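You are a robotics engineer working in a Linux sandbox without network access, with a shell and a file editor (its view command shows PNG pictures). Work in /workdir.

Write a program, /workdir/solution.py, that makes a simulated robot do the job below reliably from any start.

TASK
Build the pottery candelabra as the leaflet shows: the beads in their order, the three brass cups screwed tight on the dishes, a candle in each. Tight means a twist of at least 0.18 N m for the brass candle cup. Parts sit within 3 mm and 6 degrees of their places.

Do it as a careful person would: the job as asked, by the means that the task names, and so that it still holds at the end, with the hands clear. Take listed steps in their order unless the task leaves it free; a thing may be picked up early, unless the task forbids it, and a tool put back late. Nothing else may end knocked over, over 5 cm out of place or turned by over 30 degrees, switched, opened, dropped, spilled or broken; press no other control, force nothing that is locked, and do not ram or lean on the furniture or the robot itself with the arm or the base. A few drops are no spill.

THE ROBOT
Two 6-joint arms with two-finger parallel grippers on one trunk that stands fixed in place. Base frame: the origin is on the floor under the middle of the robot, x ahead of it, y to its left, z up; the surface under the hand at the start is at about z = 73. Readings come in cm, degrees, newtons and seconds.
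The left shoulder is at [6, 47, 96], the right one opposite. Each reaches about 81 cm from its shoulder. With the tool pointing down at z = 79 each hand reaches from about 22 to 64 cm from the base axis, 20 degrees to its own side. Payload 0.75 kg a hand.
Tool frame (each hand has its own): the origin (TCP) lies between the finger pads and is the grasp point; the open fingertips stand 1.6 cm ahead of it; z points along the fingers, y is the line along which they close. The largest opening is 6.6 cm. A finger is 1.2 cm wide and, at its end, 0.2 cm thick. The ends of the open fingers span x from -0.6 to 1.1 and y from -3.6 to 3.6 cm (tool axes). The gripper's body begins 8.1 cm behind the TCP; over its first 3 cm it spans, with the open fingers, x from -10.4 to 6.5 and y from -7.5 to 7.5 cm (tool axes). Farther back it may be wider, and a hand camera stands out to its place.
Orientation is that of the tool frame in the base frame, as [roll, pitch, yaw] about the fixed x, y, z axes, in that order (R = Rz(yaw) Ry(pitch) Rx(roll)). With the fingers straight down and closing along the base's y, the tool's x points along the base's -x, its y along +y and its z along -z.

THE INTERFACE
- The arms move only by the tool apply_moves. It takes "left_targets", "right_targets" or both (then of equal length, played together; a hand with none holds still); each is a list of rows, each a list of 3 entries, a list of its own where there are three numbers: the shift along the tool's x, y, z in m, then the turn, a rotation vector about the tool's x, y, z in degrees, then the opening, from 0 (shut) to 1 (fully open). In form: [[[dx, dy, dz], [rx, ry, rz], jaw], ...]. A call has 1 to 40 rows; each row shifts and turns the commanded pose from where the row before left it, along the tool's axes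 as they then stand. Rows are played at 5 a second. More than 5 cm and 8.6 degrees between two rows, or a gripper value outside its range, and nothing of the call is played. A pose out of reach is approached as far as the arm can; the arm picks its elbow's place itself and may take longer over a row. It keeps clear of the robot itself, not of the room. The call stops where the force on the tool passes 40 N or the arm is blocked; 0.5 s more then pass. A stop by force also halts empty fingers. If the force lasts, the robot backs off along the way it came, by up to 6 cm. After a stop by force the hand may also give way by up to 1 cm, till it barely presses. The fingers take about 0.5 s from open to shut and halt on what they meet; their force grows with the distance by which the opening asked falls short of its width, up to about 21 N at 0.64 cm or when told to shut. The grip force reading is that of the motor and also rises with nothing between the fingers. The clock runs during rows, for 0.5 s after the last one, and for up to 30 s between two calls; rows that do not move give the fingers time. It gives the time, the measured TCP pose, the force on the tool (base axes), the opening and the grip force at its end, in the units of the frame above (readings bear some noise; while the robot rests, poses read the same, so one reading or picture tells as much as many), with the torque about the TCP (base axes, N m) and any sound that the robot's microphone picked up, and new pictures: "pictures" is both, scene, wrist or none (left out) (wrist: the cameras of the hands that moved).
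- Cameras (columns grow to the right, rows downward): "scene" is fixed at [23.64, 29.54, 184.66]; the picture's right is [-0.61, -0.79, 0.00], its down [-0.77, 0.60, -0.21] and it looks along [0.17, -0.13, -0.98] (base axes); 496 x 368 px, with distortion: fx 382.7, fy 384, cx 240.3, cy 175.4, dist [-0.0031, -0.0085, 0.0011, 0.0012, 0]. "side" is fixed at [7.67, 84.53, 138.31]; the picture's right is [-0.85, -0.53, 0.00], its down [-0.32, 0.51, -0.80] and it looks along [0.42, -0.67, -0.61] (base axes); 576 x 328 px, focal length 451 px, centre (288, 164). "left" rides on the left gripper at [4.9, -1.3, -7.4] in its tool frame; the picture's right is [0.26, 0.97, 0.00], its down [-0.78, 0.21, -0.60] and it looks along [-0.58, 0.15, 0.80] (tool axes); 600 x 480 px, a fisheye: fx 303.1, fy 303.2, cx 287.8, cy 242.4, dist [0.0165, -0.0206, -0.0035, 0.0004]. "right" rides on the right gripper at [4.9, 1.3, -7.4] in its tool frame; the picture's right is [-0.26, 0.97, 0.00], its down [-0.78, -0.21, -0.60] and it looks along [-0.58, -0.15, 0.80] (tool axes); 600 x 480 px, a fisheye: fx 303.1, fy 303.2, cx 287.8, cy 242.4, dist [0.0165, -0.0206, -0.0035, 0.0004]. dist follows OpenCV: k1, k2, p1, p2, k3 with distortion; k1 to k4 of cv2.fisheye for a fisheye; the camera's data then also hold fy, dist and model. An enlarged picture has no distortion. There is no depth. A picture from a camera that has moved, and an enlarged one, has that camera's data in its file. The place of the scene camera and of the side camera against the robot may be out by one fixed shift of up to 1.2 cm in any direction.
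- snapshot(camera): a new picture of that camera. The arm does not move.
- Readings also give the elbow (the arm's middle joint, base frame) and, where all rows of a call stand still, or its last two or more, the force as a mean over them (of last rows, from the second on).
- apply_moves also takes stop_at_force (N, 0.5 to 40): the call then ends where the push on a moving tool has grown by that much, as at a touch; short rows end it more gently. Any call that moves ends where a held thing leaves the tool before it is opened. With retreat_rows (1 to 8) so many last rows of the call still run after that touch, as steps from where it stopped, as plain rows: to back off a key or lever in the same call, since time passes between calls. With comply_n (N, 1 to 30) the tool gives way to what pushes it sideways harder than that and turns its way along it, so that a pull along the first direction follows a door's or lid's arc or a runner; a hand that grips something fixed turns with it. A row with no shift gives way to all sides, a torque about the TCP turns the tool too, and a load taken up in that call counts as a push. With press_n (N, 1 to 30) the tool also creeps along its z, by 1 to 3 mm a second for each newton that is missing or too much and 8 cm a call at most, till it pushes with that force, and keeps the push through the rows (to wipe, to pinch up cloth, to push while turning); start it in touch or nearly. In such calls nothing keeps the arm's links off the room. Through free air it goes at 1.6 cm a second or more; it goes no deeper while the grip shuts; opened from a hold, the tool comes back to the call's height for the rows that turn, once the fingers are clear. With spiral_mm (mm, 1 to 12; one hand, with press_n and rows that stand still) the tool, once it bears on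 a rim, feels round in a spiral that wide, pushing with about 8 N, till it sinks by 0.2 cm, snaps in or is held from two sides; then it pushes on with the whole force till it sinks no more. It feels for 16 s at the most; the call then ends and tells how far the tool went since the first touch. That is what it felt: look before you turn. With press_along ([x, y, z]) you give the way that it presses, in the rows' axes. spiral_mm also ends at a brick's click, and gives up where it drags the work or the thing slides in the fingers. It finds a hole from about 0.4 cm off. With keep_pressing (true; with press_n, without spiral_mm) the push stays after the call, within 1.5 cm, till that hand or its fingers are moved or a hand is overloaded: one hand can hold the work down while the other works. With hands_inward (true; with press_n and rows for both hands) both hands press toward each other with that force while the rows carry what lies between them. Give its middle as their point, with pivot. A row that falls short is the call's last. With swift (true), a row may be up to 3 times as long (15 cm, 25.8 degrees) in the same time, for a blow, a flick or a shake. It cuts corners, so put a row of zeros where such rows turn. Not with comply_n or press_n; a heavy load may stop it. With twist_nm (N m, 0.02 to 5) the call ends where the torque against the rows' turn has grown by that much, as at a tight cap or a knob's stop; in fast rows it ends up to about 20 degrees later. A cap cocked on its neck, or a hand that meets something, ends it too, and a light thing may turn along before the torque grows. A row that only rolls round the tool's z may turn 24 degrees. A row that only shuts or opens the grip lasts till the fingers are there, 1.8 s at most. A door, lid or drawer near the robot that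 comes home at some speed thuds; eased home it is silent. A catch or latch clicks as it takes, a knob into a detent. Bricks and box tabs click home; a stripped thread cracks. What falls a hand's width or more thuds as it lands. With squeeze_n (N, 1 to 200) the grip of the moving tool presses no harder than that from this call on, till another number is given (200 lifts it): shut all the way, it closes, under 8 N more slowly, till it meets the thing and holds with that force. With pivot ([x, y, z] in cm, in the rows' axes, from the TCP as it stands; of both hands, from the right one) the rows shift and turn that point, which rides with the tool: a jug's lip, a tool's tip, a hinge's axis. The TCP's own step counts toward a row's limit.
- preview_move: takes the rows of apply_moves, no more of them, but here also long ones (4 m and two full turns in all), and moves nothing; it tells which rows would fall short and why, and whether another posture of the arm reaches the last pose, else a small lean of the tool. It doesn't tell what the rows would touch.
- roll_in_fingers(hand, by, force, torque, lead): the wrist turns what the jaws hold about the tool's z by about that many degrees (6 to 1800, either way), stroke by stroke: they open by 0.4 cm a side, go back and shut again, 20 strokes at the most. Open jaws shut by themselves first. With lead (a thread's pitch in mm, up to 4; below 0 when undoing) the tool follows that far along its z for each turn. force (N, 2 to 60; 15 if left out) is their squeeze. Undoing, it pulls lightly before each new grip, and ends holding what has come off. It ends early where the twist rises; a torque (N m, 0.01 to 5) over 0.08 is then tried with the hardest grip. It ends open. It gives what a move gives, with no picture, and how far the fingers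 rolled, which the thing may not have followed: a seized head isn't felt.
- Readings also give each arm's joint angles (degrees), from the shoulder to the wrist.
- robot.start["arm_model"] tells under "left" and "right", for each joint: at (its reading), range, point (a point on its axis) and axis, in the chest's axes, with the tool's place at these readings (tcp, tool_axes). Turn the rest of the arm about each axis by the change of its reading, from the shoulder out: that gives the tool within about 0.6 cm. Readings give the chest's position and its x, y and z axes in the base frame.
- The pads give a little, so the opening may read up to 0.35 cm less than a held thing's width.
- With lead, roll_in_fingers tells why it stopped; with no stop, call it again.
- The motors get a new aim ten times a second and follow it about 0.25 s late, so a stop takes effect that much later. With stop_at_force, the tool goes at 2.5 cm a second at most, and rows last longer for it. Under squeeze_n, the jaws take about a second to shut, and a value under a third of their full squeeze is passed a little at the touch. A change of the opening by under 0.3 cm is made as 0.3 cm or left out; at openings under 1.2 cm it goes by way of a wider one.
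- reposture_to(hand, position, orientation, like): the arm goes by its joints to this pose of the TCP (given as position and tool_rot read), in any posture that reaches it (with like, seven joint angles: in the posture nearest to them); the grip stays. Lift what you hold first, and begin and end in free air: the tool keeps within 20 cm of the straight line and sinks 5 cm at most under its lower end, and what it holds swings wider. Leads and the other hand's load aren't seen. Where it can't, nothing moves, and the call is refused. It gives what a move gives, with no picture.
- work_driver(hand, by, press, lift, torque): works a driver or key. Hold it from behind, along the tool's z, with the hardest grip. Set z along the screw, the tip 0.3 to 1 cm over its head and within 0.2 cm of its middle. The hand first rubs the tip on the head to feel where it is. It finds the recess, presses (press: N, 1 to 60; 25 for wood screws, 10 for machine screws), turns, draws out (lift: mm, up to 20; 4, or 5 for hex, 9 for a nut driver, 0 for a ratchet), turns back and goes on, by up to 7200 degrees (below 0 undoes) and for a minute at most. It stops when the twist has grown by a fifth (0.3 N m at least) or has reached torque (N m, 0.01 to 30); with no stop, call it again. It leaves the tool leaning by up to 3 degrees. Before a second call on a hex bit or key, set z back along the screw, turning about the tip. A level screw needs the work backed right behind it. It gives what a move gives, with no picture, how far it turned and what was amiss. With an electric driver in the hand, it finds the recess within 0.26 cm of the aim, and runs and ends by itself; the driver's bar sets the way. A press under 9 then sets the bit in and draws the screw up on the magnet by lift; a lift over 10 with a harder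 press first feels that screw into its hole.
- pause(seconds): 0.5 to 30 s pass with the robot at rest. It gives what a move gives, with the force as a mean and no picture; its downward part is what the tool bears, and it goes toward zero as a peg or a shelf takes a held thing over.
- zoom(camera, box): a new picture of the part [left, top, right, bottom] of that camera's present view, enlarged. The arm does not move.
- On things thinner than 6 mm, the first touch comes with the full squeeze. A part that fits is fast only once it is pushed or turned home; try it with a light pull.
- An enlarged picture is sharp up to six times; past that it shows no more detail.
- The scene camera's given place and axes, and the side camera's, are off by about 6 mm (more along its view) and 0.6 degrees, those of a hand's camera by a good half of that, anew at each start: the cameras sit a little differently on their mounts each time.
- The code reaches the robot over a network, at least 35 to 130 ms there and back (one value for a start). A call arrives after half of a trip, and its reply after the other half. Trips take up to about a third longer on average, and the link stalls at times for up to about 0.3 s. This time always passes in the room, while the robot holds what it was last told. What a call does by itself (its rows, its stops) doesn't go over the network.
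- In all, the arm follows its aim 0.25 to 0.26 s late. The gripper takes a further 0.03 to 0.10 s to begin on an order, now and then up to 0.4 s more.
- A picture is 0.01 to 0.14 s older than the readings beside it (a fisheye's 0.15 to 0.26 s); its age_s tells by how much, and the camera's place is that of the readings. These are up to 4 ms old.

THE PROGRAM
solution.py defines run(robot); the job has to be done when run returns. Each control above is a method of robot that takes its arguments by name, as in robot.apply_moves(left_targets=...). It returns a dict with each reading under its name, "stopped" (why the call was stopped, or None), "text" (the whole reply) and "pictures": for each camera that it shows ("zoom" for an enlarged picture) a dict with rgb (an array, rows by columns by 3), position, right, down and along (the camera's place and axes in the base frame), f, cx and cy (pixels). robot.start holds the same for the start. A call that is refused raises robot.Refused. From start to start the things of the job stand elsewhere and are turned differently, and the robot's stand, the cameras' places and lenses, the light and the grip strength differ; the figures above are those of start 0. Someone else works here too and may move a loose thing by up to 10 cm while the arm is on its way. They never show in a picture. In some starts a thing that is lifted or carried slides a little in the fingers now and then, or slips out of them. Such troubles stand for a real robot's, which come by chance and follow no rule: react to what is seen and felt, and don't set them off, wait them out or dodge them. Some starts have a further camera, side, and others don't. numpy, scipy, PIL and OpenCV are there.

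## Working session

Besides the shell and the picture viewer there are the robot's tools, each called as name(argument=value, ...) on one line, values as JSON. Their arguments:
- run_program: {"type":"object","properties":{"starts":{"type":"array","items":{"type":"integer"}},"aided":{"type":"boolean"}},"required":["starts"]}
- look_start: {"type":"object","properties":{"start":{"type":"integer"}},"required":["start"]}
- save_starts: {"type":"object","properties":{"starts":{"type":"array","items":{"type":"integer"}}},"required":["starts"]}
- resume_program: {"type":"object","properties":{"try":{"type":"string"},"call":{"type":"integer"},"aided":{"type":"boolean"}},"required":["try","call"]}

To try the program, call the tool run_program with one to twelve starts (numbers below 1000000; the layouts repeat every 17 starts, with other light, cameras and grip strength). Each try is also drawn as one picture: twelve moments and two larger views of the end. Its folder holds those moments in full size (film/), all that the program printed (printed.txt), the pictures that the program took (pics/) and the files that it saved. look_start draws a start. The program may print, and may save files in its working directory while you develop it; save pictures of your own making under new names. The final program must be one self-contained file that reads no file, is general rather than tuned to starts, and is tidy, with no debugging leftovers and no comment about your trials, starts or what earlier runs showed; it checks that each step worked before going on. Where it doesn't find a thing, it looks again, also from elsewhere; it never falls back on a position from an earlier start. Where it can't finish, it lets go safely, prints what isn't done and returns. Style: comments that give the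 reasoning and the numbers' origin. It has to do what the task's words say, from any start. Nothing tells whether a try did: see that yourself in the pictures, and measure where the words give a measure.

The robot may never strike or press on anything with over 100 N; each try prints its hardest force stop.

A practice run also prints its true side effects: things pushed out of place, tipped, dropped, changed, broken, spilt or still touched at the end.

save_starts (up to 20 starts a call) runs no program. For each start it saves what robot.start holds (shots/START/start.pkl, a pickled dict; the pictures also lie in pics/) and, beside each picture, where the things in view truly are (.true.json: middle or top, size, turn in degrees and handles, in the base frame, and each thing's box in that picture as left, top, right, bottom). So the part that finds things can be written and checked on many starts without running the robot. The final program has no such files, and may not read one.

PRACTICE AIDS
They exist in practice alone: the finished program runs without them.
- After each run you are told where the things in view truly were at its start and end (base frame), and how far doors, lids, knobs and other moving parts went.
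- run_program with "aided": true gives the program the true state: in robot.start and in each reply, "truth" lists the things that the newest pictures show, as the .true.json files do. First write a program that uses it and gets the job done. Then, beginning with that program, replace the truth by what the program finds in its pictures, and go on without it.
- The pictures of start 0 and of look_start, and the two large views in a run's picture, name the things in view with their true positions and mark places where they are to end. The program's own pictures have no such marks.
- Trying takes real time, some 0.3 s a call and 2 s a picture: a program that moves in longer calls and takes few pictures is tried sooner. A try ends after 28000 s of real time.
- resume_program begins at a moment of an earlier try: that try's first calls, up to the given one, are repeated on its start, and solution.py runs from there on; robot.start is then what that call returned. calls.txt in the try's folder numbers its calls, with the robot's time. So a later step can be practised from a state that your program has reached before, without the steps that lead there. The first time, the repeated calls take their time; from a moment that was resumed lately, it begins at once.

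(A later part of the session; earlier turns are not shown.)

```bash
cd /workdir && ls && ls src dev && wc -l src/*.py && cat dev/mk.sh && cat dev/hook.py
```

```text
__pycache__
dev
pics
runs
shots
solution.py
src
start0
v
dev:
cal.pkl
data.py
e1.py
e10.py
e2.py
e3.py
e4.py
e5.py
e6.py
e7.py
e8.py
e9.py
env.py
exp_common.py
hook.py
lagdata.py
lib0.py
mk.sh
mont.py
mosaics.pkl
obs.pkl
refine.py
shapefit.py
sub.py
sv_1.pkl
sv_14.pkl
sv_16.pkl
sv_17.pkl
sv_22.pkl
sv_26.pkl
sv_29.pkl
sv_30.pkl
sv_32.pkl
t1.py
t10.py
t11.py
t12.py
t13.py
t14.py
t15.py
t16.py
t17.py
t18.py
t19.py
t2.py
t20.py
t3.py
t4.py
t5.py
t6.py
t7.py
t8.py
t9.py
vis0.py
x1.py
x2.py

src:
p1_geometry.py
p2_outline.py
p3_arm.py
p4_base.py
p5_survey.py
p6_room.py
p7_plan.py
p8_job.py
  225 src/p1_geometry.py
  175 src/p2_outline.py
  307 src/p3_arm.py
   98 src/p4_base.py
  227 src/p5_survey.py
  130 src/p6_room.py
  253 src/p7_plan.py
  521 src/p8_job.py
 1936 total
#!/bin/bash
# mk.sh [experiment.py [state.pkl]]
cd /workdir
cat src/p*.py dev/hook.py > solution.py
[ -n "$2" ] && python -c "import sys,zlib,base64;print('STATE=%r'%base64.b64encode(zlib.compress(open('$2','rb').read())))" >> solution.py
[ -n "$1" ] && cat $1 >> solution.py
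python -m py_compile solution.py
import pickle as _pickle, time as _time, os as _os
np.set_printoptions(precision=2, suppress=True, linewidth=200)
_LOG = []; _N = [0]; _T = [0.0]; _F = []
def debug(*a):
    if not _F: _F.append(open('debug.txt', 'w') if _os.environ.get('DEVOUT') is None else __import__('sys').stdout)
    print('[%d %.0fs]' % (_N[0], _T[0]), *a, file=_F[0], flush=True)
def overlay(view, *fits):
    im = view.rgb[..., ::-1].copy(); im[view.mask > 0] = im[view.mask > 0] * 0.6 + 30
    for f in fits:
        for q, g in zip(getattr(f, 'pixels', []), getattr(f, 'found', [])):
            cv2.circle(im, (int(q[0] * 16), int(q[1] * 16)), 11, (0, 255, 0) if g > .35 else (255, 0, 255), -1, cv2.LINE_AA, 4)
    return im
def show(tag, view, *fits):
    if _os.environ.get('DEVOUT') is None: cv2.imwrite('ov_%04d_%s.jpg' % (_N[0], tag), overlay(view, *fits), [1, 92])
def show_survey(S, room):
    if _os.environ.get('DEVOUT') is not None: return
    im = S.colour[..., ::-1].astype(np.uint8).copy()
    for m, c in ((S.mat, (255, 255, 0)), (S.cloth, (0, 255, 255)), (S.leaflet, (255, 0, 255))): cv2.drawContours(im, cv2.findContours(m, cv2.RETR_LIST, cv2.CHAIN_APPROX_NONE)[0], -1, c, 1)
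    for t in room.things:
        r, c = S.shown_at(t.p - room.shift).astype(int); cv2.putText(im, '%s %.2f' % (t.kind[:4], t.score), (int(c) - 20, int(r) - 12), 0, .4, (255, 255, 255), 1, cv2.LINE_AA); cv2.circle(im, (int(c), int(r)), 2, (0, 255, 0), -1)
    cv2.imwrite('ov_%04d_survey.jpg' % _N[0], im, [1, 92])
class Log:
    def __init__(s, robot): s.r = robot; s.start = robot.start; s.Refused = robot.Refused; s.f = open('calls.pkl', 'wb'); _pickle.dump(dict(call='start', args={}, reply=s.strip(robot.start)), s.f)
    def strip(s, r):
        d = {a: b for a, b in r.items() if a != 'pictures'}
        d['pictures'] = {c: {a: b for a, b in p.items() if a != 'rgb'} for c, p in r.get('pictures', {}).items()}
        for c, p in r.get('pictures', {}).items():
            fn = 'im_%04d_%s.png' % (_N[0], c); cv2.imwrite(fn, p['rgb'][..., ::-1]); d['pictures'][c]['file'] = fn
        return d
    def __getattr__(s, name):
        f = getattr(s.r, name)
        def g(**k):
            t = _time.time(); r = f(**k); _N[0] += 1; _T[0] = r.get('time_s', _T[0])
            _pickle.dump(dict(call=name, args=k, reply=s.strip(r), wall=_time.time() - t), s.f); s.f.flush()
            return r
        return g
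import io as _io, base64 as _b64, zlib as _zlib
class _P(_pickle.Pickler):
    def persistent_id(s, o):
        if isinstance(o, Log): return ('robot', 0)
        if isinstance(o, type) and globals().get(o.__name__) is o: return ('class', o.__name__)
        if isinstance(o, Turned):
            for k, v in SHAPES.items():
                if v is o: return ('shape', k)
        if isinstance(o, (View, Fit)): return ('none', 0)
        if isinstance(o, np.ndarray) and o.nbytes > 1e6: return ('maps', np.packbits(o < 0))
def _maps(k):
    class S: pass
    S.regions = tuple(np.moveaxis(np.unpackbits(k).reshape(MAP_SIZE + (3,)), -1, 0))
    return Room(S, [], None).maps
def checkpoint(state):
    with open('state_%04d.pkl' % _N[0], 'wb') as f: _P(f).dump(state)
    debug('checkpoint')
def restore(blob, robot):
    class U(_pickle.Unpickler):
        def persistent_load(s, i): return {'robot': lambda k: robot, 'class': lambda k: globals()[k], 'shape': lambda k: SHAPES[k], 'none': lambda k: None, 'maps': _maps}[i[0]](i[1])
    return U(_io.BytesIO(_zlib.decompress(_b64.b64decode(blob)))).load()
```

```bash
cd /workdir && cat src/p1_geometry.py src/p2_outline.py
```

```text
"""Build the pottery candelabra: thread the beads and dishes, screw on the cups, set the candles.

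Lengths are in cm and angles in degrees.  A pose is a pair (position, rotation matrix).
"""
from functools import partial

import cv2
import numpy as np

UP = np.array([0.0, 0.0, 1.0])


class Trouble(Exception):
    """A step did not work; the message says which."""


# ------------------------------------------------------------------------------------ geometry

def unit(v):
    v = np.asarray(v, float)
    return v / np.maximum(np.linalg.norm(v, axis=-1, keepdims=True), 1e-12)


def norm(v):
    return np.linalg.norm(v, axis=-1)


def angle(a, b):
    return np.degrees(np.arccos(np.clip((unit(a) * unit(b)).sum(-1), -1, 1)))


def turn(vector):
    """Rotation matrix of a rotation vector."""
    return cv2.Rodrigues(np.radians(np.array(vector, float)))[0]


def turn_vector(R):
    """Rotation vector of a rotation matrix, exact for small angles too."""
    skew = np.array([R[2, 1] - R[1, 2], R[0, 2] - R[2, 0], R[1, 0] - R[0, 1]]) / 2
    return unit(skew) * np.degrees(np.arctan2(norm(skew), (np.trace(R) - 1) / 2))


def about(axis, degrees):
    """Rotation matrices about the x (0), y (1) or z (2) axis, for one angle or many."""
    a = np.radians(degrees)
    i, j = (axis + 1) % 3, (axis + 2) % 3
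    R = np.zeros(np.shape(a) + (3, 3))
    R[..., axis, axis] = 1
    R[..., i, i] = R[..., j, j] = np.cos(a)
    R[..., j, i], R[..., i, j] = np.sin(a), -np.sin(a)
    return R


def frame(z):
    """Some rotation matrix whose third column lies along z."""
    z = unit(z)
    y = unit(np.cross(z, np.eye(3)[np.abs(z).argmin()]))
    return np.c_[np.cross(y, z), y, z]


def swing(a, b):
    """The shortest rotation that takes direction a to direction b."""
    return turn(unit(np.cross(a, b)) * angle(a, b))


def across(v, axis):
    """The part of v at right angles to the unit vector axis."""
    return v - (v @ axis) * axis


# -------------------------------------------------------------------------------------- shapes

CIRCLE = about(2, np.arange(64) * 360 / 64)[:, :, 0]


def silhouette(cloud, eye, axis=None):
    """The points of a convex cloud that form its outline as seen from eye."""
    X = (cloud - eye) @ frame(cloud.mean(0) - eye if axis is None else axis)
    flat = (1000 * X[:, :2] / np.maximum(X[:, 2:], 0.05)).astype(np.float32)
    return cloud[cv2.convexHull(flat, returnPoints=False)[:, 0]]


def resample(loop, step):
    """Evenly spaced points on a closed loop, and the loop's direction at each."""
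    closed = np.vstack([loop, loop[:1]])
    way = np.r_[0, np.cumsum(norm(np.diff(closed, axis=0)))]
    s = np.arange(step / 2, way[-1], step)

    def at(t):
        return np.stack([np.interp(t % way[-1], way, closed[:, k]) for k in range(3)], -1)
    return at(s), unit(at(s + 0.3 * step) - at(s - 0.3 * step))


class Convex:
    """A convex body, given by its corners, of which only the silhouette is used."""

    def __init__(self, cloud, axis=None):
        self.cloud, self.axis = np.array(cloud, float), axis

    def loops(self, eye):
        return [silhouette(self.cloud, eye, self.axis)]

    def hides(self, points, eye):
        return np.zeros(len(points), bool)


class Turned:
    """A body of revolution about z: its outer profile upward and its inner one downward, as
    (radius, z), and the sharp rings that show as edges in a picture."""

    def __init__(self, outer, inner, rings):
        outer = np.array(outer, float)
        self.radius, self.half = outer[:, 0].max(), np.abs(outer[:, 1]).max()
        self.outer = outer
        self.cloud = np.vstack([CIRCLE * r + UP * z for r, z in outer])
        self.rings = [CIRCLE * r + UP * z for r, z in rings]
        # The cross-section as a picture of 0.01 cm cells, to look up what is solid.
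        self.section = np.zeros((int(self.half * 200) + 3, int(self.radius * 100) + 3), np.uint8)
        polygon = (np.vstack([outer, inner]) + [0, self.half + 0.01]) * 100
        cv2.fillPoly(self.section, [np.round(polygon).astype(np.int32)], 1)

    def loops(self, eye):
        return [silhouette(self.cloud, eye)] + self.rings

    def hides(self, points, eye):
        """Which points have this body between them and the eye."""
        d = unit(eye - points)
        a = np.maximum((d[:, :2] ** 2).sum(1), 1e-9)
        nearest = -(points[:, :2] * d[:, :2]).sum(1) / a
        chord = nearest ** 2 - ((points[:, :2] ** 2).sum(1) - self.radius ** 2) / a
        root = np.sqrt(np.maximum(chord, 0))
        ends = (np.array([[-self.half], [self.half]]) - points[:, 2]) / (d[:, 2] + 1e-9)
        first = np.maximum(np.maximum(nearest - root, ends.min(0)), 0.06)
        last = np.minimum(np.minimum(nearest + root, ends.max(0)), norm(eye - points))
        k = np.flatnonzero((chord > 0) & (last > first))
        t = first[k, None] + (last - first)[k, None] * np.linspace(0.02, 0.98, 20)
        X = points[k, None] + d[k, None] * t[..., None]
        row = ((X[..., 2] + self.half) * 100 + 1.5).astype(int)
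        column = (norm(X[..., :2]) * 100 + 0.5).astype(int)
        hidden = np.zeros(len(points), bool)
        hidden[k] = self.section[np.clip(row, 0, self.section.shape[0] - 1),
                                 np.minimum(column, self.section.shape[1] - 1)].any(1)
        return hidden


# The sizes below were measured on enlarged pictures of the parts.  z is from a part's middle.
BORE, CHAMFER, ROD_RADIUS = 0.47, 0.125, 0.39


def bead(radii, heights, rings=()):
    """A bead from the upper half of its profile; the lower half mirrors it."""
    upper = list(zip(radii, heights))
    top = heights[-1]
    mouth = [(BORE + CHAMFER, top), (BORE, top - CHAMFER)]
    rings = mouth + list(rings)

    def mirrored(profile):
        return [(r, -z) for r, z in profile[::-1]]
    return Turned(mirrored(upper) + upper, mouth + mirrored(mouth), rings + mirrored(rings))


QUARTER = np.linspace(0, 1, 7)
SHAPES = {
    'diamond': bead([2.1, 1.2], [0.4, 1.2], [(2.1, 0.4), (1.2, 1.2)]),
    'ball': bead(np.sqrt(1.9 ** 2 - (1.9 ** 2 - 1.1 ** 2) * QUARTER ** 2), 1.6 * QUARTER),
    'barrel': bead(1.65 - 0.47 * QUARTER ** 2, 2.5 * QUARTER, [(1.18, 2.5)]),
    'disc': bead(2.17 + 0.33 * np.cos(QUARTER * np.pi / 2),
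                 0.37 + 0.33 * np.sin(QUARTER * np.pi / 2)),
    'dish': Turned([(2.3, -0.65), (2.79, -0.29), (2.9, 0.58), (2.83, 0.65)],
                   [(2.68, 0.65), (2.6, 0.61), (2.1, -0.15), (BORE, -0.15), (BORE, -0.52),
                    (BORE + CHAMFER, -0.65)],
                   [(2.6, 0.61), (2.1, -0.15), (BORE, -0.15), (BORE, -0.52),
                    (BORE + CHAMFER, -0.65)]),
    'cup': Turned([(1.08, -1.48), (1.36, -1.2), (1.36, 1.48)],
                  [(1.16, 1.48), (1.04, 1.1), (1.04, -0.2), (0.4, -0.2), (0.4, -1.48)],
                  [(1.36, 1.48), (1.16, 1.48), (1.04, 1.1), (1.08, -1.48), (0.4, -1.48)]),
    'candle': Turned([(0.95, -3.4), (1.0, -3.3), (1.0, 2.65), (0.3, 3.0)],
                     [(0, 3.0), (0, -3.4)], [(1.0, 2.65)]),
}

# How much higher the next part's foot sits than this one's: cups and candles sit in a hollow.
RISE = {kind: 2 * shape.half for kind, shape in SHAPES.items()} | {'dish': 0.5, 'cup': 1.28}

# The base's own frame: the origin is at the middle rod's foot and x points to the round end.
PLATE_THICKNESS, PLATE_HALF_WIDTH = 1.83, 4.38
ROD_X = (-10.0, 0.0, 10.0)
ROD_LENGTH = (8.35, 10.95, 8.35)


def plate():
    """The base's plate: one end is a half circle, the other has rounded corners."""
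    w, corner = PLATE_HALF_WIDTH, 2.15
    arcs = ((14.29 - w, 0, w, -90, 90, 13), (corner - 14.18, w - corner, corner, 90, 180, 7),
            (corner - 14.18, corner - w, corner, 180, 270, 7))
    edge = ((0.3, 0), (0.09, -0.09), (0, -0.3), (0, 0.25 - PLATE_THICKNESS),
            (0.25, -PLATE_THICKNESS))
    return Convex(np.vstack([about(2, np.linspace(a0, a1, n))[:, :, 0] * (r - inset) + [x, y, z]
                             for inset, z in edge for x, y, r, a0, a1, n in arcs]), -UP)


def rod(length):
    h, tip = length / 2, ROD_RADIUS - 0.09
    return Turned([(ROD_RADIUS, -h), (ROD_RADIUS, h - 0.09), (tip, h)], [(0, h), (0, -h)],
                  [(tip, h)])


def alone(shape):
    """A model is a list of (shape, offset) that move as one."""
    return [(shape, np.zeros(3))]


BARE_BASE = alone(plate()) + [(rod(h), np.array([x, 0, h / 2])) for x, h in zip(ROD_X, ROD_LENGTH)]

# Sections of a finger in the tool's frame: z, least and greatest x, and least and greatest y
# counted from half the opening.  They were measured in the hand cameras' pictures.
FINGER = ((1.66, -0.2, 0.79, 0.0, 0.19), (-2.96, -1.8, 1.73, 0.43, 2.19),
          (-4.3, -2.7, 2.9, 0.5, 2.8), (-7.0, -3.0, 3.0, 0.7, 3.0))
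FULL_OPENING = 6.6


def fingers(opening, sections=FINGER):
    return [(Convex([(x, side * (opening / 2 + y), z) for z, x0, x1, y0, y1 in sections
                     for x in (x0, x1) for y in (y0, y1)]), np.zeros(3)) for side in (1, -1)]


# ---------------------------------------------------------------- fitting outlines to pictures

class View:
    """A picture together with the place of its camera (axes: right, down, along as rows)."""

    def __init__(self, picture, eye, axes):
        self.rgb, self.eye, self.axes = picture['rgb'], eye, axes
        self.focal = np.array([picture['f'], picture.get('fy', picture['f'])])
        self.centre = np.array([picture['cx'], picture['cy']]) - 0.5   # to pixel indices
        self.fisheye = picture['dist'] if picture.get('model') == 'fisheye' else None
        self.smooth = cv2.GaussianBlur(self.rgb.astype(np.float32), (0, 0), 0.7)
        self.mask = np.zeros(self.rgb.shape[:2], np.uint8)             # 1 where nothing counts
        if self.fisheye is not None:
            self.mask += 1
            cv2.circle(self.mask, tuple(int(c) for c in self.centre), 310, 0, -1)  # lit circle
        self.gradients = None

    def project(self, points):
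        X = (points - self.eye) @ self.axes.T
        if self.fisheye is None:
            return self.centre + self.focal * X[..., :2] / np.maximum(X[..., 2:], 1e-3)
        r = np.maximum(norm(X[..., :2]), 1e-9)[..., None]
        theta = np.arctan2(r, X[..., 2:])
        bend = np.polyval(np.r_[self.fisheye[::-1], 1], np.minimum(theta, 1.3) ** 2)
        return self.centre + self.focal * X[..., :2] / r * theta * bend

    def shows(self, pixels):
        height, width = self.mask.shape
        u, v = pixels[..., 0].astype(int), pixels[..., 1].astype(int)
        inside = (u > 2) & (v > 2) & (u < width - 3) & (v < height - 3)
        return inside & (self.mask[np.clip(v, 0, height - 1), np.clip(u, 0, width - 1)] == 0)

    def region(self, model, p, R, grow=0):
        """The pixels that a model covers, as a picture of 0 and 1."""
        covered = np.zeros_like(self.mask)
        for shape, offset in model:
            loop = silhouette((shape.cloud + offset) @ R.T + p, self.eye)
            pixels = np.clip(self.project(resample(loop, 0.2)[0]), -3000, 3000)
            cv2.fillPoly(covered, [np.round(pixels).astype(np.int32)], 1)
        disc = cv2.getStructuringElement(cv2.MORPH_ELLIPSE, (2 * abs(grow) + 1,) * 2)
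        return (cv2.dilate if grow > 0 else cv2.erode)(covered, disc)

    def cover(self, model, p, R, grow=4):
        """Leave out what lies behind this model."""
        self.mask |= self.region(model, p, R, grow)


def contour(model, eye, step):
    """Visible points on a model's edges, their directions, and the index of each one's shape."""
    points, tangents, owners = [], [], []
    for i, (shape, offset) in enumerate(model):
        for j, loop in enumerate(shape.loops(eye - offset)):
            P, T = resample(loop, step)
            seen = ~shape.hides(P, eye - offset) if j else np.ones(len(P), bool)
            points.append(P[seen] + offset)
            tangents.append(T[seen])
            owners.append(np.full(seen.sum(), i))
    P, T, owner = np.vstack(points), np.vstack(tangents), np.concatenate(owners)
    seen = np.ones(len(P), bool)
    if len(model) > 1:
        for i, (shape, offset) in enumerate(model):
            seen &= ~(shape.hides(P - offset, eye - offset) & (owner != i))
    return P[seen], T[seen], owner[seen]


def nearest_edges(view, pixels, normals, reach):
    """Along each normal, the signed way to the best edge nearby and its strength (0 to 1)."""
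    half = int(np.ceil(2.5 * reach)) + 2
    way = np.arange(-half, half + 1.0)
    beside = (normals[:, ::-1] * [1, -1])[:, None, None] * np.array([-1.5, 0, 1.5])[:, None]
    grid = pixels[:, None, None] + normals[:, None, None] * way[:, None, None] + beside
    grid = grid.astype(np.float32).reshape(len(pixels), -1, 2)
    colour = cv2.remap(view.smooth, grid[..., 0], grid[..., 1], cv2.INTER_LINEAR,
                       borderMode=cv2.BORDER_REPLICATE).reshape(len(pixels), -1, 3, 3).mean(2)
    # Contrast relative to the local colour, so that light and shade count alike.
    slope = norm((colour[:, 2:] - colour[:, :-2]) / (colour.mean(1, keepdims=True) + 25))
    before, here, after = slope[:, :-2], slope[:, 1:-1], slope[:, 2:]
    peak = (here >= before) & (here > after)
    shift = way[2:-2] + peak * 0.5 * (before - after) / np.minimum(before - 2 * here + after, -1e-9)
    strength = peak * here ** 2 / (here ** 2 + 0.07 ** 2)     # grain gives well under 0.07
    best = (strength * (1 + here) * np.exp(-0.5 * (shift / reach) ** 2)).argmax(1)
    rows = np.arange(len(pixels))
    return shift[rows, best], strength[rows, best]


def belief(shift, tilt, R=np.eye(3)):
    """Inverse covariance of a pose from its spreads along and about the axes of R."""
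    spreads = np.r_[np.ones(3) * shift, np.ones(3) * tilt]
    axes = np.kron(np.eye(2), R)
    return axes @ np.diag(1 / spreads ** 2) @ axes.T


class Fit:
    """The pose at which a model's edges lie on those of a picture.

    It starts at `start`, looks for edges within ever fewer pixels (`reaches`), and is held
    to the pose `expected` by the inverse covariance `weight`.  score is the share of the
    model's visible edge that was found, and info the inverse covariance that the picture gave.
    """

    def __init__(self, view, model, start, weight, reaches=(8, 5, 3, 2, 1.5), expected=None,
                 step=0.2):
        (p, R), (p0, R0) = start, expected or start
        self.p, self.R, self.score, self.length = p, R, 0.0, 0.0
        for reach in reaches:
            P, T, owner = contour(model, (view.eye - p) @ R, step)
            X = P @ R.T + p
            pixels = view.project(X)
            seen = view.shows(pixels)
            if seen.sum() < 8:
                return
            X, T, pixels, owner = X[seen], T[seen] @ R.T, pixels[seen], owner[seen]
            motion = (view.project(X[:, None] + 0.01 * np.eye(3)) - pixels[:, None]) / 0.01
            normals = unit((T[:, None] @ motion)[:, 0])[:, ::-1] * [1, -1]
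            misses, strength = nearest_edges(view, pixels, normals, reach)
            pull = (motion @ normals[..., None])[..., 0]
            J = np.c_[pull, np.radians(np.cross(X - p, pull))]
            back, change = np.r_[p0 - p, turn_vector(R0 @ R.T)], np.zeros(6)
            # An edge errs alike over some 2 cm of its length, by about a third of the reach.
            worth = step / 2 / (reach / 3) ** 2
            for scale in reach * np.array([1, 0.6, 0.4]):     # stray edges count less and less
                trust = strength / (1 + ((misses - J @ change) / scale) ** 2) ** 2 * worth
                self.info = (J.T * trust) @ J
                change = np.linalg.solve(self.info + weight, (J.T * trust) @ misses + weight @ back)
            p, R = p + change[:3], turn(change[3:]) @ R
        self.found = strength * np.exp(-0.5 * (misses - J @ change) ** 2)
        self.p, self.R, self.owner = p, R, owner
        self.score, self.length = self.found.mean(), len(owner) * step
        self.pixels = pixels  #DEV


def search(view, model, p, R, radius, count=2, step=0.25):
    """The best few places for a model within `radius` pixels of p, at the same distance."""
    pad = 2 * 200
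    if view.gradients is None:
        # For each of eight directions, how much of an edge there is at each pixel.
        image = cv2.GaussianBlur(view.smooth, (0, 0), 1.2)
        level = 4 * (cv2.GaussianBlur(view.smooth, (0, 0), 5) + 25)
        gx, gy = (cv2.Sobel(image, cv2.CV_32F, i, 1 - i) / level for i in (1, 0))
        slopes = [norm(gx * np.float32(np.cos(a)) + gy * np.float32(np.sin(a)))
                  for a in np.arange(8) * np.pi / 8]
        view.gradients = []
        for k in range(8):
            edge = np.maximum(slopes[k] - slopes[k - 4], 0)
            edge = cv2.dilate(edge / (edge + 0.08), np.ones((3, 3)))
            edge = np.where(view.mask, np.float32(0.15), cv2.GaussianBlur(edge, (0, 0), 1.5))
            view.gradients.append(np.pad(edge, pad, constant_values=0.15))
    radius = 2 * min(int(radius) // 2, 100)
    P, T, _ = contour(model, (view.eye - p) @ R, step)
    X = P @ R.T + p
    pixels = view.project(X)
    run = view.project(X + T @ R.T * 0.01) - pixels
    bins = np.round(np.arctan2(run[:, 1], run[:, 0]) * 8 / np.pi + 4).astype(int) % 8
    near = ((pixels > -190) & (pixels < np.array(view.mask.shape[::-1]) + 190)).all(1)
    votes = np.zeros((radius + 1, radius + 1))
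    for (u, v), k in zip(np.round(pixels[near]).astype(int) + pad, bins[near]):
        votes += view.gradients[k][v - radius:v + radius + 1:2, u - radius:u + radius + 1:2]
    places = []
    for _ in range(count):
        v, u = np.unravel_index(votes.argmax(), votes.shape)
        votes[max(0, v - 5):v + 6, max(0, u - 5):u + 6] = 0
        goal, place = view.project(p) + 2 * np.array([u, v]) - radius, p
        for _ in range(4):
            sideways = frame(place - view.eye)[:, :2].T
            motion = (view.project(place + 0.01 * sideways) - view.project(place)) / 0.01
            place = place + np.linalg.solve(motion.T, goal - view.project(place)) @ sideways
            place = view.eye + unit(place - view.eye) * norm(p - view.eye)
        places.append(place)
    return places


def best(fits):
    return max(fits, key=lambda fit: fit.score)
```

```bash
cd /workdir && cat src/p3_arm.py
```

```text
# ------------------------------------------------------------------------------------- the arms

# The links, as robot.start["arm_model"] gives them: the elbow sits 6 cm off the upper arm's line.
UPPER_ARM, FOREARM, HAND = np.array([6.0, 0.0, 30.0]), 30.0, 19.975
LONGEST = 59.3                       # shoulder to wrist; 60.6 with the elbow quite straight
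LOWEST = np.array([-170, -100, 14, -150, 7, -168])     # joint ranges, kept off their ends and
HIGHEST = np.array([170, 69.3, 165, 150, 122, 168])    # off the straight wrist
ROW_SHIFT, ROW_TURN, MOST_ROWS = 4.8, 8.3, 40          # just under what apply_moves accepts
# A joint lags its aim by SAG times the weight's leverage on it, and by FRICTION against its way.
SAG = np.array([0, 0.45, 0.42, 0, 1.6, 0])
FRICTION = np.array([0.24, 0.25, 0.4, 0.16, 0.17, 0.33])
LOADED_FRICTION = np.array([0, 0.2, 0, 0, 0, 0])
DOWN = np.diag([-1.0, 1.0, -1.0])    # fingers down, the hand's camera toward the robot


def leaning(bearing, lean):
    """Tool axes with the fingers tipped by `lean` from straight down toward `bearing`."""
    return about(2, bearing) @ about(1, -np.asarray(lean)) @ DOWN


class Arm:
    """One arm.  Its poses and joint angles are the true ones: the readings plus `zero`."""

    def __init__(self, robot, side):
        self.robot, self.side = robot, side
        self.sign = -1 if side == 'left' else 1
        self.shoulder = (np.array(robot.start['chest position'])
                         + robot.start['arm_model'][side]['point'][1])
        self.zero = np.zeros(6)
        self.way = np.zeros(6)       # the way that each joint last went, from -1 to 1
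        self.bias = np.zeros(6)      # the lag that the last free move showed beyond the model's
        self.jaw = 1.0
        self.parked = self.calibrated = self.camera_known = False
        self.held = None             # the Thing in the fingers, its pose in the tool's frame
        self.note(robot.start)
        self.lose_aim()
        p, R = self.forward(self.read)
        picture = robot.start['pictures'][side]
        self.eye = (picture['position'] - p) @ R                     # the camera on the tool
        self.axes = np.array([picture[k] for k in ('right', 'down', 'along')]) @ R

    # ---- kinematics, for one pose or many

    def links(self, q):
        """The joints' axes, a point on each, and the tool's pose."""
        q = np.asarray(q, float)
        R = np.broadcast_to(np.eye(3), q.shape[:-1] + (3, 3))
        p = np.broadcast_to(self.shoulder, q.shape[:-1] + (3,))
        axes, points = [], []
        for j, (axis, link) in enumerate(((2, 0 * UP), (1, UPPER_ARM), (1, FOREARM * UP),
                                          (2, 0 * UP), (1, 0 * UP), (2, HAND * UP))):
            sign = self.sign if axis == 2 else 1
            axes.append(sign * R[..., axis])
            points.append(p)
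            R = R @ about(axis, sign * q[..., j])
            p = p + R @ link
        return np.stack(axes, -2), np.stack(points, -2), p, R

    def forward(self, q):
        return self.links(q)[2:]

    def inverse(self, p, R):
        """Joint angles with the elbow up; a pose out of reach gives a straight elbow."""
        wrist = p - HAND * R[..., 2] - self.shoulder
        upper, offset = norm(UPPER_ARM), np.arctan2(UPPER_ARM[0], UPPER_ARM[2])
        bend = np.arccos(np.clip((norm(wrist) ** 2 - upper ** 2 - FOREARM ** 2)
                                 / (2 * upper * FOREARM), -1, 1))
        tip = (np.arctan2(norm(wrist[..., :2]), wrist[..., 2])
               - np.arctan2(FOREARM * np.sin(bend), upper + FOREARM * np.cos(bend)))
        bearing = np.arctan2(wrist[..., 1], wrist[..., 0])
        M = np.swapaxes(about(2, np.degrees(bearing)) @ about(1, np.degrees(tip + bend)), -1, -2) @ R
        return np.degrees(np.stack([
            self.sign * bearing, tip - offset, bend + offset,
            self.sign * np.arctan2(M[..., 1, 2], M[..., 0, 2]),
            np.arccos(np.clip(M[..., 2, 2], -1, 1)),
            self.sign * np.arctan2(M[..., 2, 1], -M[..., 2, 0])], -1))

    def spare(self, p, R):
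        """How far within reach a pose is, in cm or in units of 5 degrees; below 0 if out."""
        q = self.inverse(p, R) - self.zero
        return np.minimum(LONGEST - norm(p - HAND * R[..., 2] - self.shoulder),
                          np.minimum(q - LOWEST, HIGHEST - q).min(-1) / 5)

    def jacobian(self, q, point):
        """Shift of a point riding on the tool, and the tool's turn, per degree of each joint."""
        axes, points, _, _ = self.links(q)
        return np.c_[np.radians(np.cross(axes, point - points)), axes].T

    def bearing(self, point):
        return np.degrees(np.arctan2(*(point - self.shoulder)[1::-1]))

    # ---- readings

    def note(self, reply):
        roll, pitch, yaw = reply[self.side + '_tool_rot']
        self.read = self.inverse(np.array(reply[self.side + '_position']),
                                 about(2, yaw) @ about(1, pitch) @ about(0, roll))
        self.opening = reply[self.side + '_finger_gap']
        self.reply = reply
        return reply

    @property
    def q(self):
        return self.read + self.zero

    @property
    def pose(self):
        return self.forward(self.q)

    def picture(self):
        """The hand camera's picture that came with the last move, or else a new one."""
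        return (self.reply.get('pictures', {}).pop(self.side, None)
                or self.robot.snapshot(camera=self.side)['pictures'][self.side])

    def view(self, picture=None):
        """What the hand's camera sees, with the fingers masked."""
        p, R = self.pose
        view = View(picture or self.picture(), p + R @ self.eye, self.axes @ R.T)
        view.cover(fingers(self.opening, FINGER[:3]), p, R)
        view.cover(fingers(self.opening, FINGER[2:]), p, R, grow=10)
        return view

    def find_camera(self, pictures):
        """Correct the camera's place on the tool by where the open fingers show in it."""
        model, fits = fingers(FULL_OPENING, FINGER[:2]), []
        for picture in pictures:
            view = View(picture, self.eye, self.axes)
            view.cover(fingers(FULL_OPENING, ((-1.9, -2, 2, 0, 2.2),) + FINGER[2:]),
                       np.zeros(3), np.eye(3))
            starts = [p for depth in (-0.07, 0, 0.07)
                      for p in search(view, model, -depth * self.eye, np.eye(3), 50)]
            # The cameras sit some 0.35 cm and 0.35 degrees off their given places.
            fits.append(best(Fit(view, model, (p, np.eye(3)), belief(0.35, 0.3),
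                                 (10, 6, 4, 3, 2, 1.5, 1.5), (np.zeros(3), np.eye(3)), 0.1)
                             for p in starts))
        fit = best(fits)
        debug('camera', self.side, fit.p, turn_vector(fit.R), [round(f.score, 2) for f in fits])  #DEV
        if fit.score < 0.75:
            raise Trouble(f'the {self.side} fingers do not show in their camera')
        self.eye, self.axes = (self.eye - fit.p) @ fit.R, self.axes @ fit.R
        self.camera_known = True

    # ---- motion

    def lag_at(self, q, way):
        """By how much the aim has to lead the joints when they go this way."""
        axes, points, _, R = self.links(q)
        # The weights of upper arm, forearm and hand, on a lever of 30 cm.
        centres = ((0.8, points[1:3].mean(0), 1), (0.7, points[2:4].mean(0), 2),
                   (1.0, points[4] + 8 * R[:, 2], 5))
        load = sum(weight * (np.cross(centre - points, UP) * axes).sum(1) * (np.arange(6) <= last)
                   for weight, centre, last in centres) / 30
        return SAG * load + (FRICTION + LOADED_FRICTION * np.abs(load)) * way + self.bias

    def lose_aim(self):
        """At the start and after a stop, the commanded angles can only be guessed."""
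        self.way = np.zeros(6)
        self.aim, self.aim_known = self.read + self.lag_at(self.q, 0), False

    def jump(self, q):
        """Go to q by the robot's own planning.  This also makes the aim known again."""
        self.bias, self.way = np.zeros(6), np.zeros(6)
        aim = q - self.zero + self.lag_at(q, 0)
        p, R = self.forward(aim)
        orientation = np.degrees([np.arctan2(R[2, 1], R[2, 2]), -np.arcsin(R[2, 0]),
                                  np.arctan2(R[1, 0], R[0, 0])])
        self.note(self.robot.reposture_to(hand=self.side, position=p.tolist(),
                                          orientation=orientation.tolist(),
                                          like=np.insert(aim, 2, 0).tolist()))
        self.aim, self.aim_known = aim, True

    def play(self, rows, picture=False, **options):
        """Send rows to the robot.  A stop that was not asked for is trouble."""
        while rows:
            now, rows = rows[:MOST_ROWS], rows[MOST_ROWS:]
            reply = self.note(self.robot.apply_moves(
                pictures='wrist' if picture and not rows else 'none',
                **{self.side + '_targets': now}, **options))
            if reply['stopped']:
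                debug('stopped', reply['stopped'])  #DEV
                self.lose_aim()
                if 'left the tool' in reply['stopped']:
                    self.held = None
                if 'twist_nm' in options and 'torque' in reply['stopped']:
                    break
                raise Trouble(reply['stopped'].split(';')[0])
        return reply

    def follow(self, path, picture=False, rest=0, free=True):
        """Go through these joint angles, about one row each.

        The aim leads each joint by its lag.  What is left over at the end of a `free` move,
        one that ends in touch with nothing, is added to that lead.
        """
        rows, last = [], self.q
        for q in path:
            self.way = np.clip(self.way + (q - last) / 0.04, -1, 1)
            last, goal = q, q - self.zero + self.lag_at(q, self.way)
            rows += self.rows(self.aim, goal)
            self.aim = goal
        # A fisheye's picture is up to 0.26 s old, so the hand rests for two rows before it.
        self.play(rows + [[[0, 0, 0], [0, 0, 0], self.jaw]] * max(rest, 2 * picture), picture)
        debug('  follow', self.side, len(rows), 'miss', last - self.q, 'xyz', self.pose[0] - self.forward(last)[0], 'F', self.reply[self.side + '_wrist_force'], '' if free else 'touch')  #DEV
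        if free:
            self.bias = np.clip(self.bias + last - self.q, -1.5, 1.5)

    def rows(self, start, end):
        """Rows for apply_moves that take the aim from one set of joint angles to another."""
        for count in range(1, 200):
            p, R = self.forward(np.linspace(start, end, count + 1))
            shifts = [R[i].T @ (p[i + 1] - p[i]) for i in range(count)]
            turns = [turn_vector(R[i].T @ R[i + 1]) for i in range(count)]
            if norm(shifts).max() < ROW_SHIFT and norm(turns).max() < ROW_TURN:
                break
        return [[(s / 100).tolist(), t.tolist(), self.jaw] for s, t in zip(shifts, turns)]

    def line(self, start, end):
        """Joint angles along the straight way between two poses."""
        (p0, R0), (p1, R1) = start, end
        twist = turn_vector(R1 @ R0.T)
        t = np.linspace(0, 1, int(norm(p1 - p0) + norm(twist) / 3) + 2)
        return self.inverse(p0 + (p1 - p0) * t[:, None], np.array([turn(twist * k) @ R0 for k in t]))

    def glide(self, path, pace=4.0, **options):
        """Follow a close-set joint path at `pace` cm a row, easing in and out against swinging."""
        p, R = self.forward(path)
        turns = np.degrees(norm(np.diff(R, axis=0).reshape(-1, 9))) / np.sqrt(2)
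        way = np.r_[0, np.cumsum(np.maximum(norm(np.diff(p, axis=0)) / pace, turns / 7.5) + 1e-6)]
        count = int(way[-1]) + 1 + (2 if pace > 1 else 0)
        steps = np.minimum(np.minimum(np.arange(count), np.arange(count)[::-1]) * 0.35 + 0.3, 1)
        marks = np.cumsum(steps) / steps.sum() * way[-1]
        self.follow(np.array([np.interp(marks, way, joint) for joint in path.T]).T, **options)

    def move(self, p, R=None, pace=2.0, **options):
        """Go straight to a pose; without R the tool keeps its direction."""
        path = self.line(self.pose, (p, self.pose[1] if R is None else R))
        if np.abs(np.diff(path, axis=0)).max() > 40:
            raise Trouble(f'the {self.side} wrist would have to flip over')
        self.glide(path, pace, **options)

    def miss(self, point, goal):
        """The way from a point given in the tool's frame to a goal."""
        p, R = self.pose
        return goal - p - R @ point

    def steer(self, point, goal, axis, step, free=True):
        """Take a step along `axis`, and edge a point of the tool toward the line through `goal`.

        The wrist does the edging: the big joints stick and overshoot when they are reversed.
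        """
        p, R = self.pose
        sideways = frame(axis)[:, :2].T
        joints = np.array([[0.05, 0, 0, 0, 0, 0], [0, 0, 0, 0, 0.5, 0],
                           [0, 0, 0, 1, 0, -np.cos(np.radians(self.q[4]))]]).T
        J = sideways @ self.jacobian(self.q, p + R @ point)[:3] @ joints
        edge = J.T @ np.linalg.solve(J @ J.T + 0.02 ** 2 * np.eye(2),
                                     sideways @ self.miss(point, goal))
        self.follow([self.inverse(p + step * axis, R) + 0.7 * joints @ edge], free=free)

    def settle(self, point, goal, axis, within):
        """Bring a point of the tool onto the line through `goal` along `axis`."""
        for _ in range(4):
            if norm(across(self.miss(point, goal), axis)) > within:
                self.steer(point, goal, axis, 0)
        debug('settle %.2f' % norm(across(self.miss(point, goal), axis)))  #DEV

    def thread(self, point, goal, axis, depth):
        """Lower a point of the tool through `goal` to this depth.  Tells whether it got there."""
        last, held_up = np.inf, 0
        for _ in range(24):
            miss = self.miss(point, goal)
            height, off = -miss @ axis, norm(across(miss, axis))
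            stuck, last = last - height < 0.08, height
            held_up += stuck
            debug('    thread', frame(axis).T @ -miss, held_up, self.reply[self.side + '_wrist_force'])  #DEV
            if height < -depth or held_up > 7 or off > 0.9:
                break
            # A step of 0.4 cm pushes with some 6 N; much more would swing a part in the fingers.
            # Caught on a chamfer, it is edged round in a small circle until it slips in.
            aside = 0.25 * (stuck and held_up > 1) * frame(axis) @ about(2, 135 * held_up)[:, 0]
            self.steer(point, goal + aside, axis, -0.25 - stuck * (0.08 + 0.03 * held_up),
                       free=height > 0.4)
        return height < -depth and off < 0.45

    def grip(self, opening):
        """Set the fingers' opening and give them time to get there."""
        self.jaw = min(opening / FULL_OPENING, 1.0)
        self.follow([], rest=3, free=False)

    def release(self, opening):
        """Let go, taking the strain off the joints so that the hand doesn't spring away."""
        self.way = np.zeros(6)
        self.follow([self.q], free=False)
        self.held = None
        self.grip(opening)

    def roll(self, by, pace, **options):
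        """Turn the last joint alone, clockwise as the tool looks, at `pace` degrees a row.

        Returns the torque against that turn afterwards, in N m.
        """
        count = int(abs(by) / pace) + 1
        self.aim = self.aim + np.eye(6)[5] * self.sign * by
        self.play([[[0, 0, 0], [0, 0, by / count], self.jaw]] * count, **options)
        return -self.forward(self.read)[1][:, 2] @ self.reply[self.side + '_moment']
```

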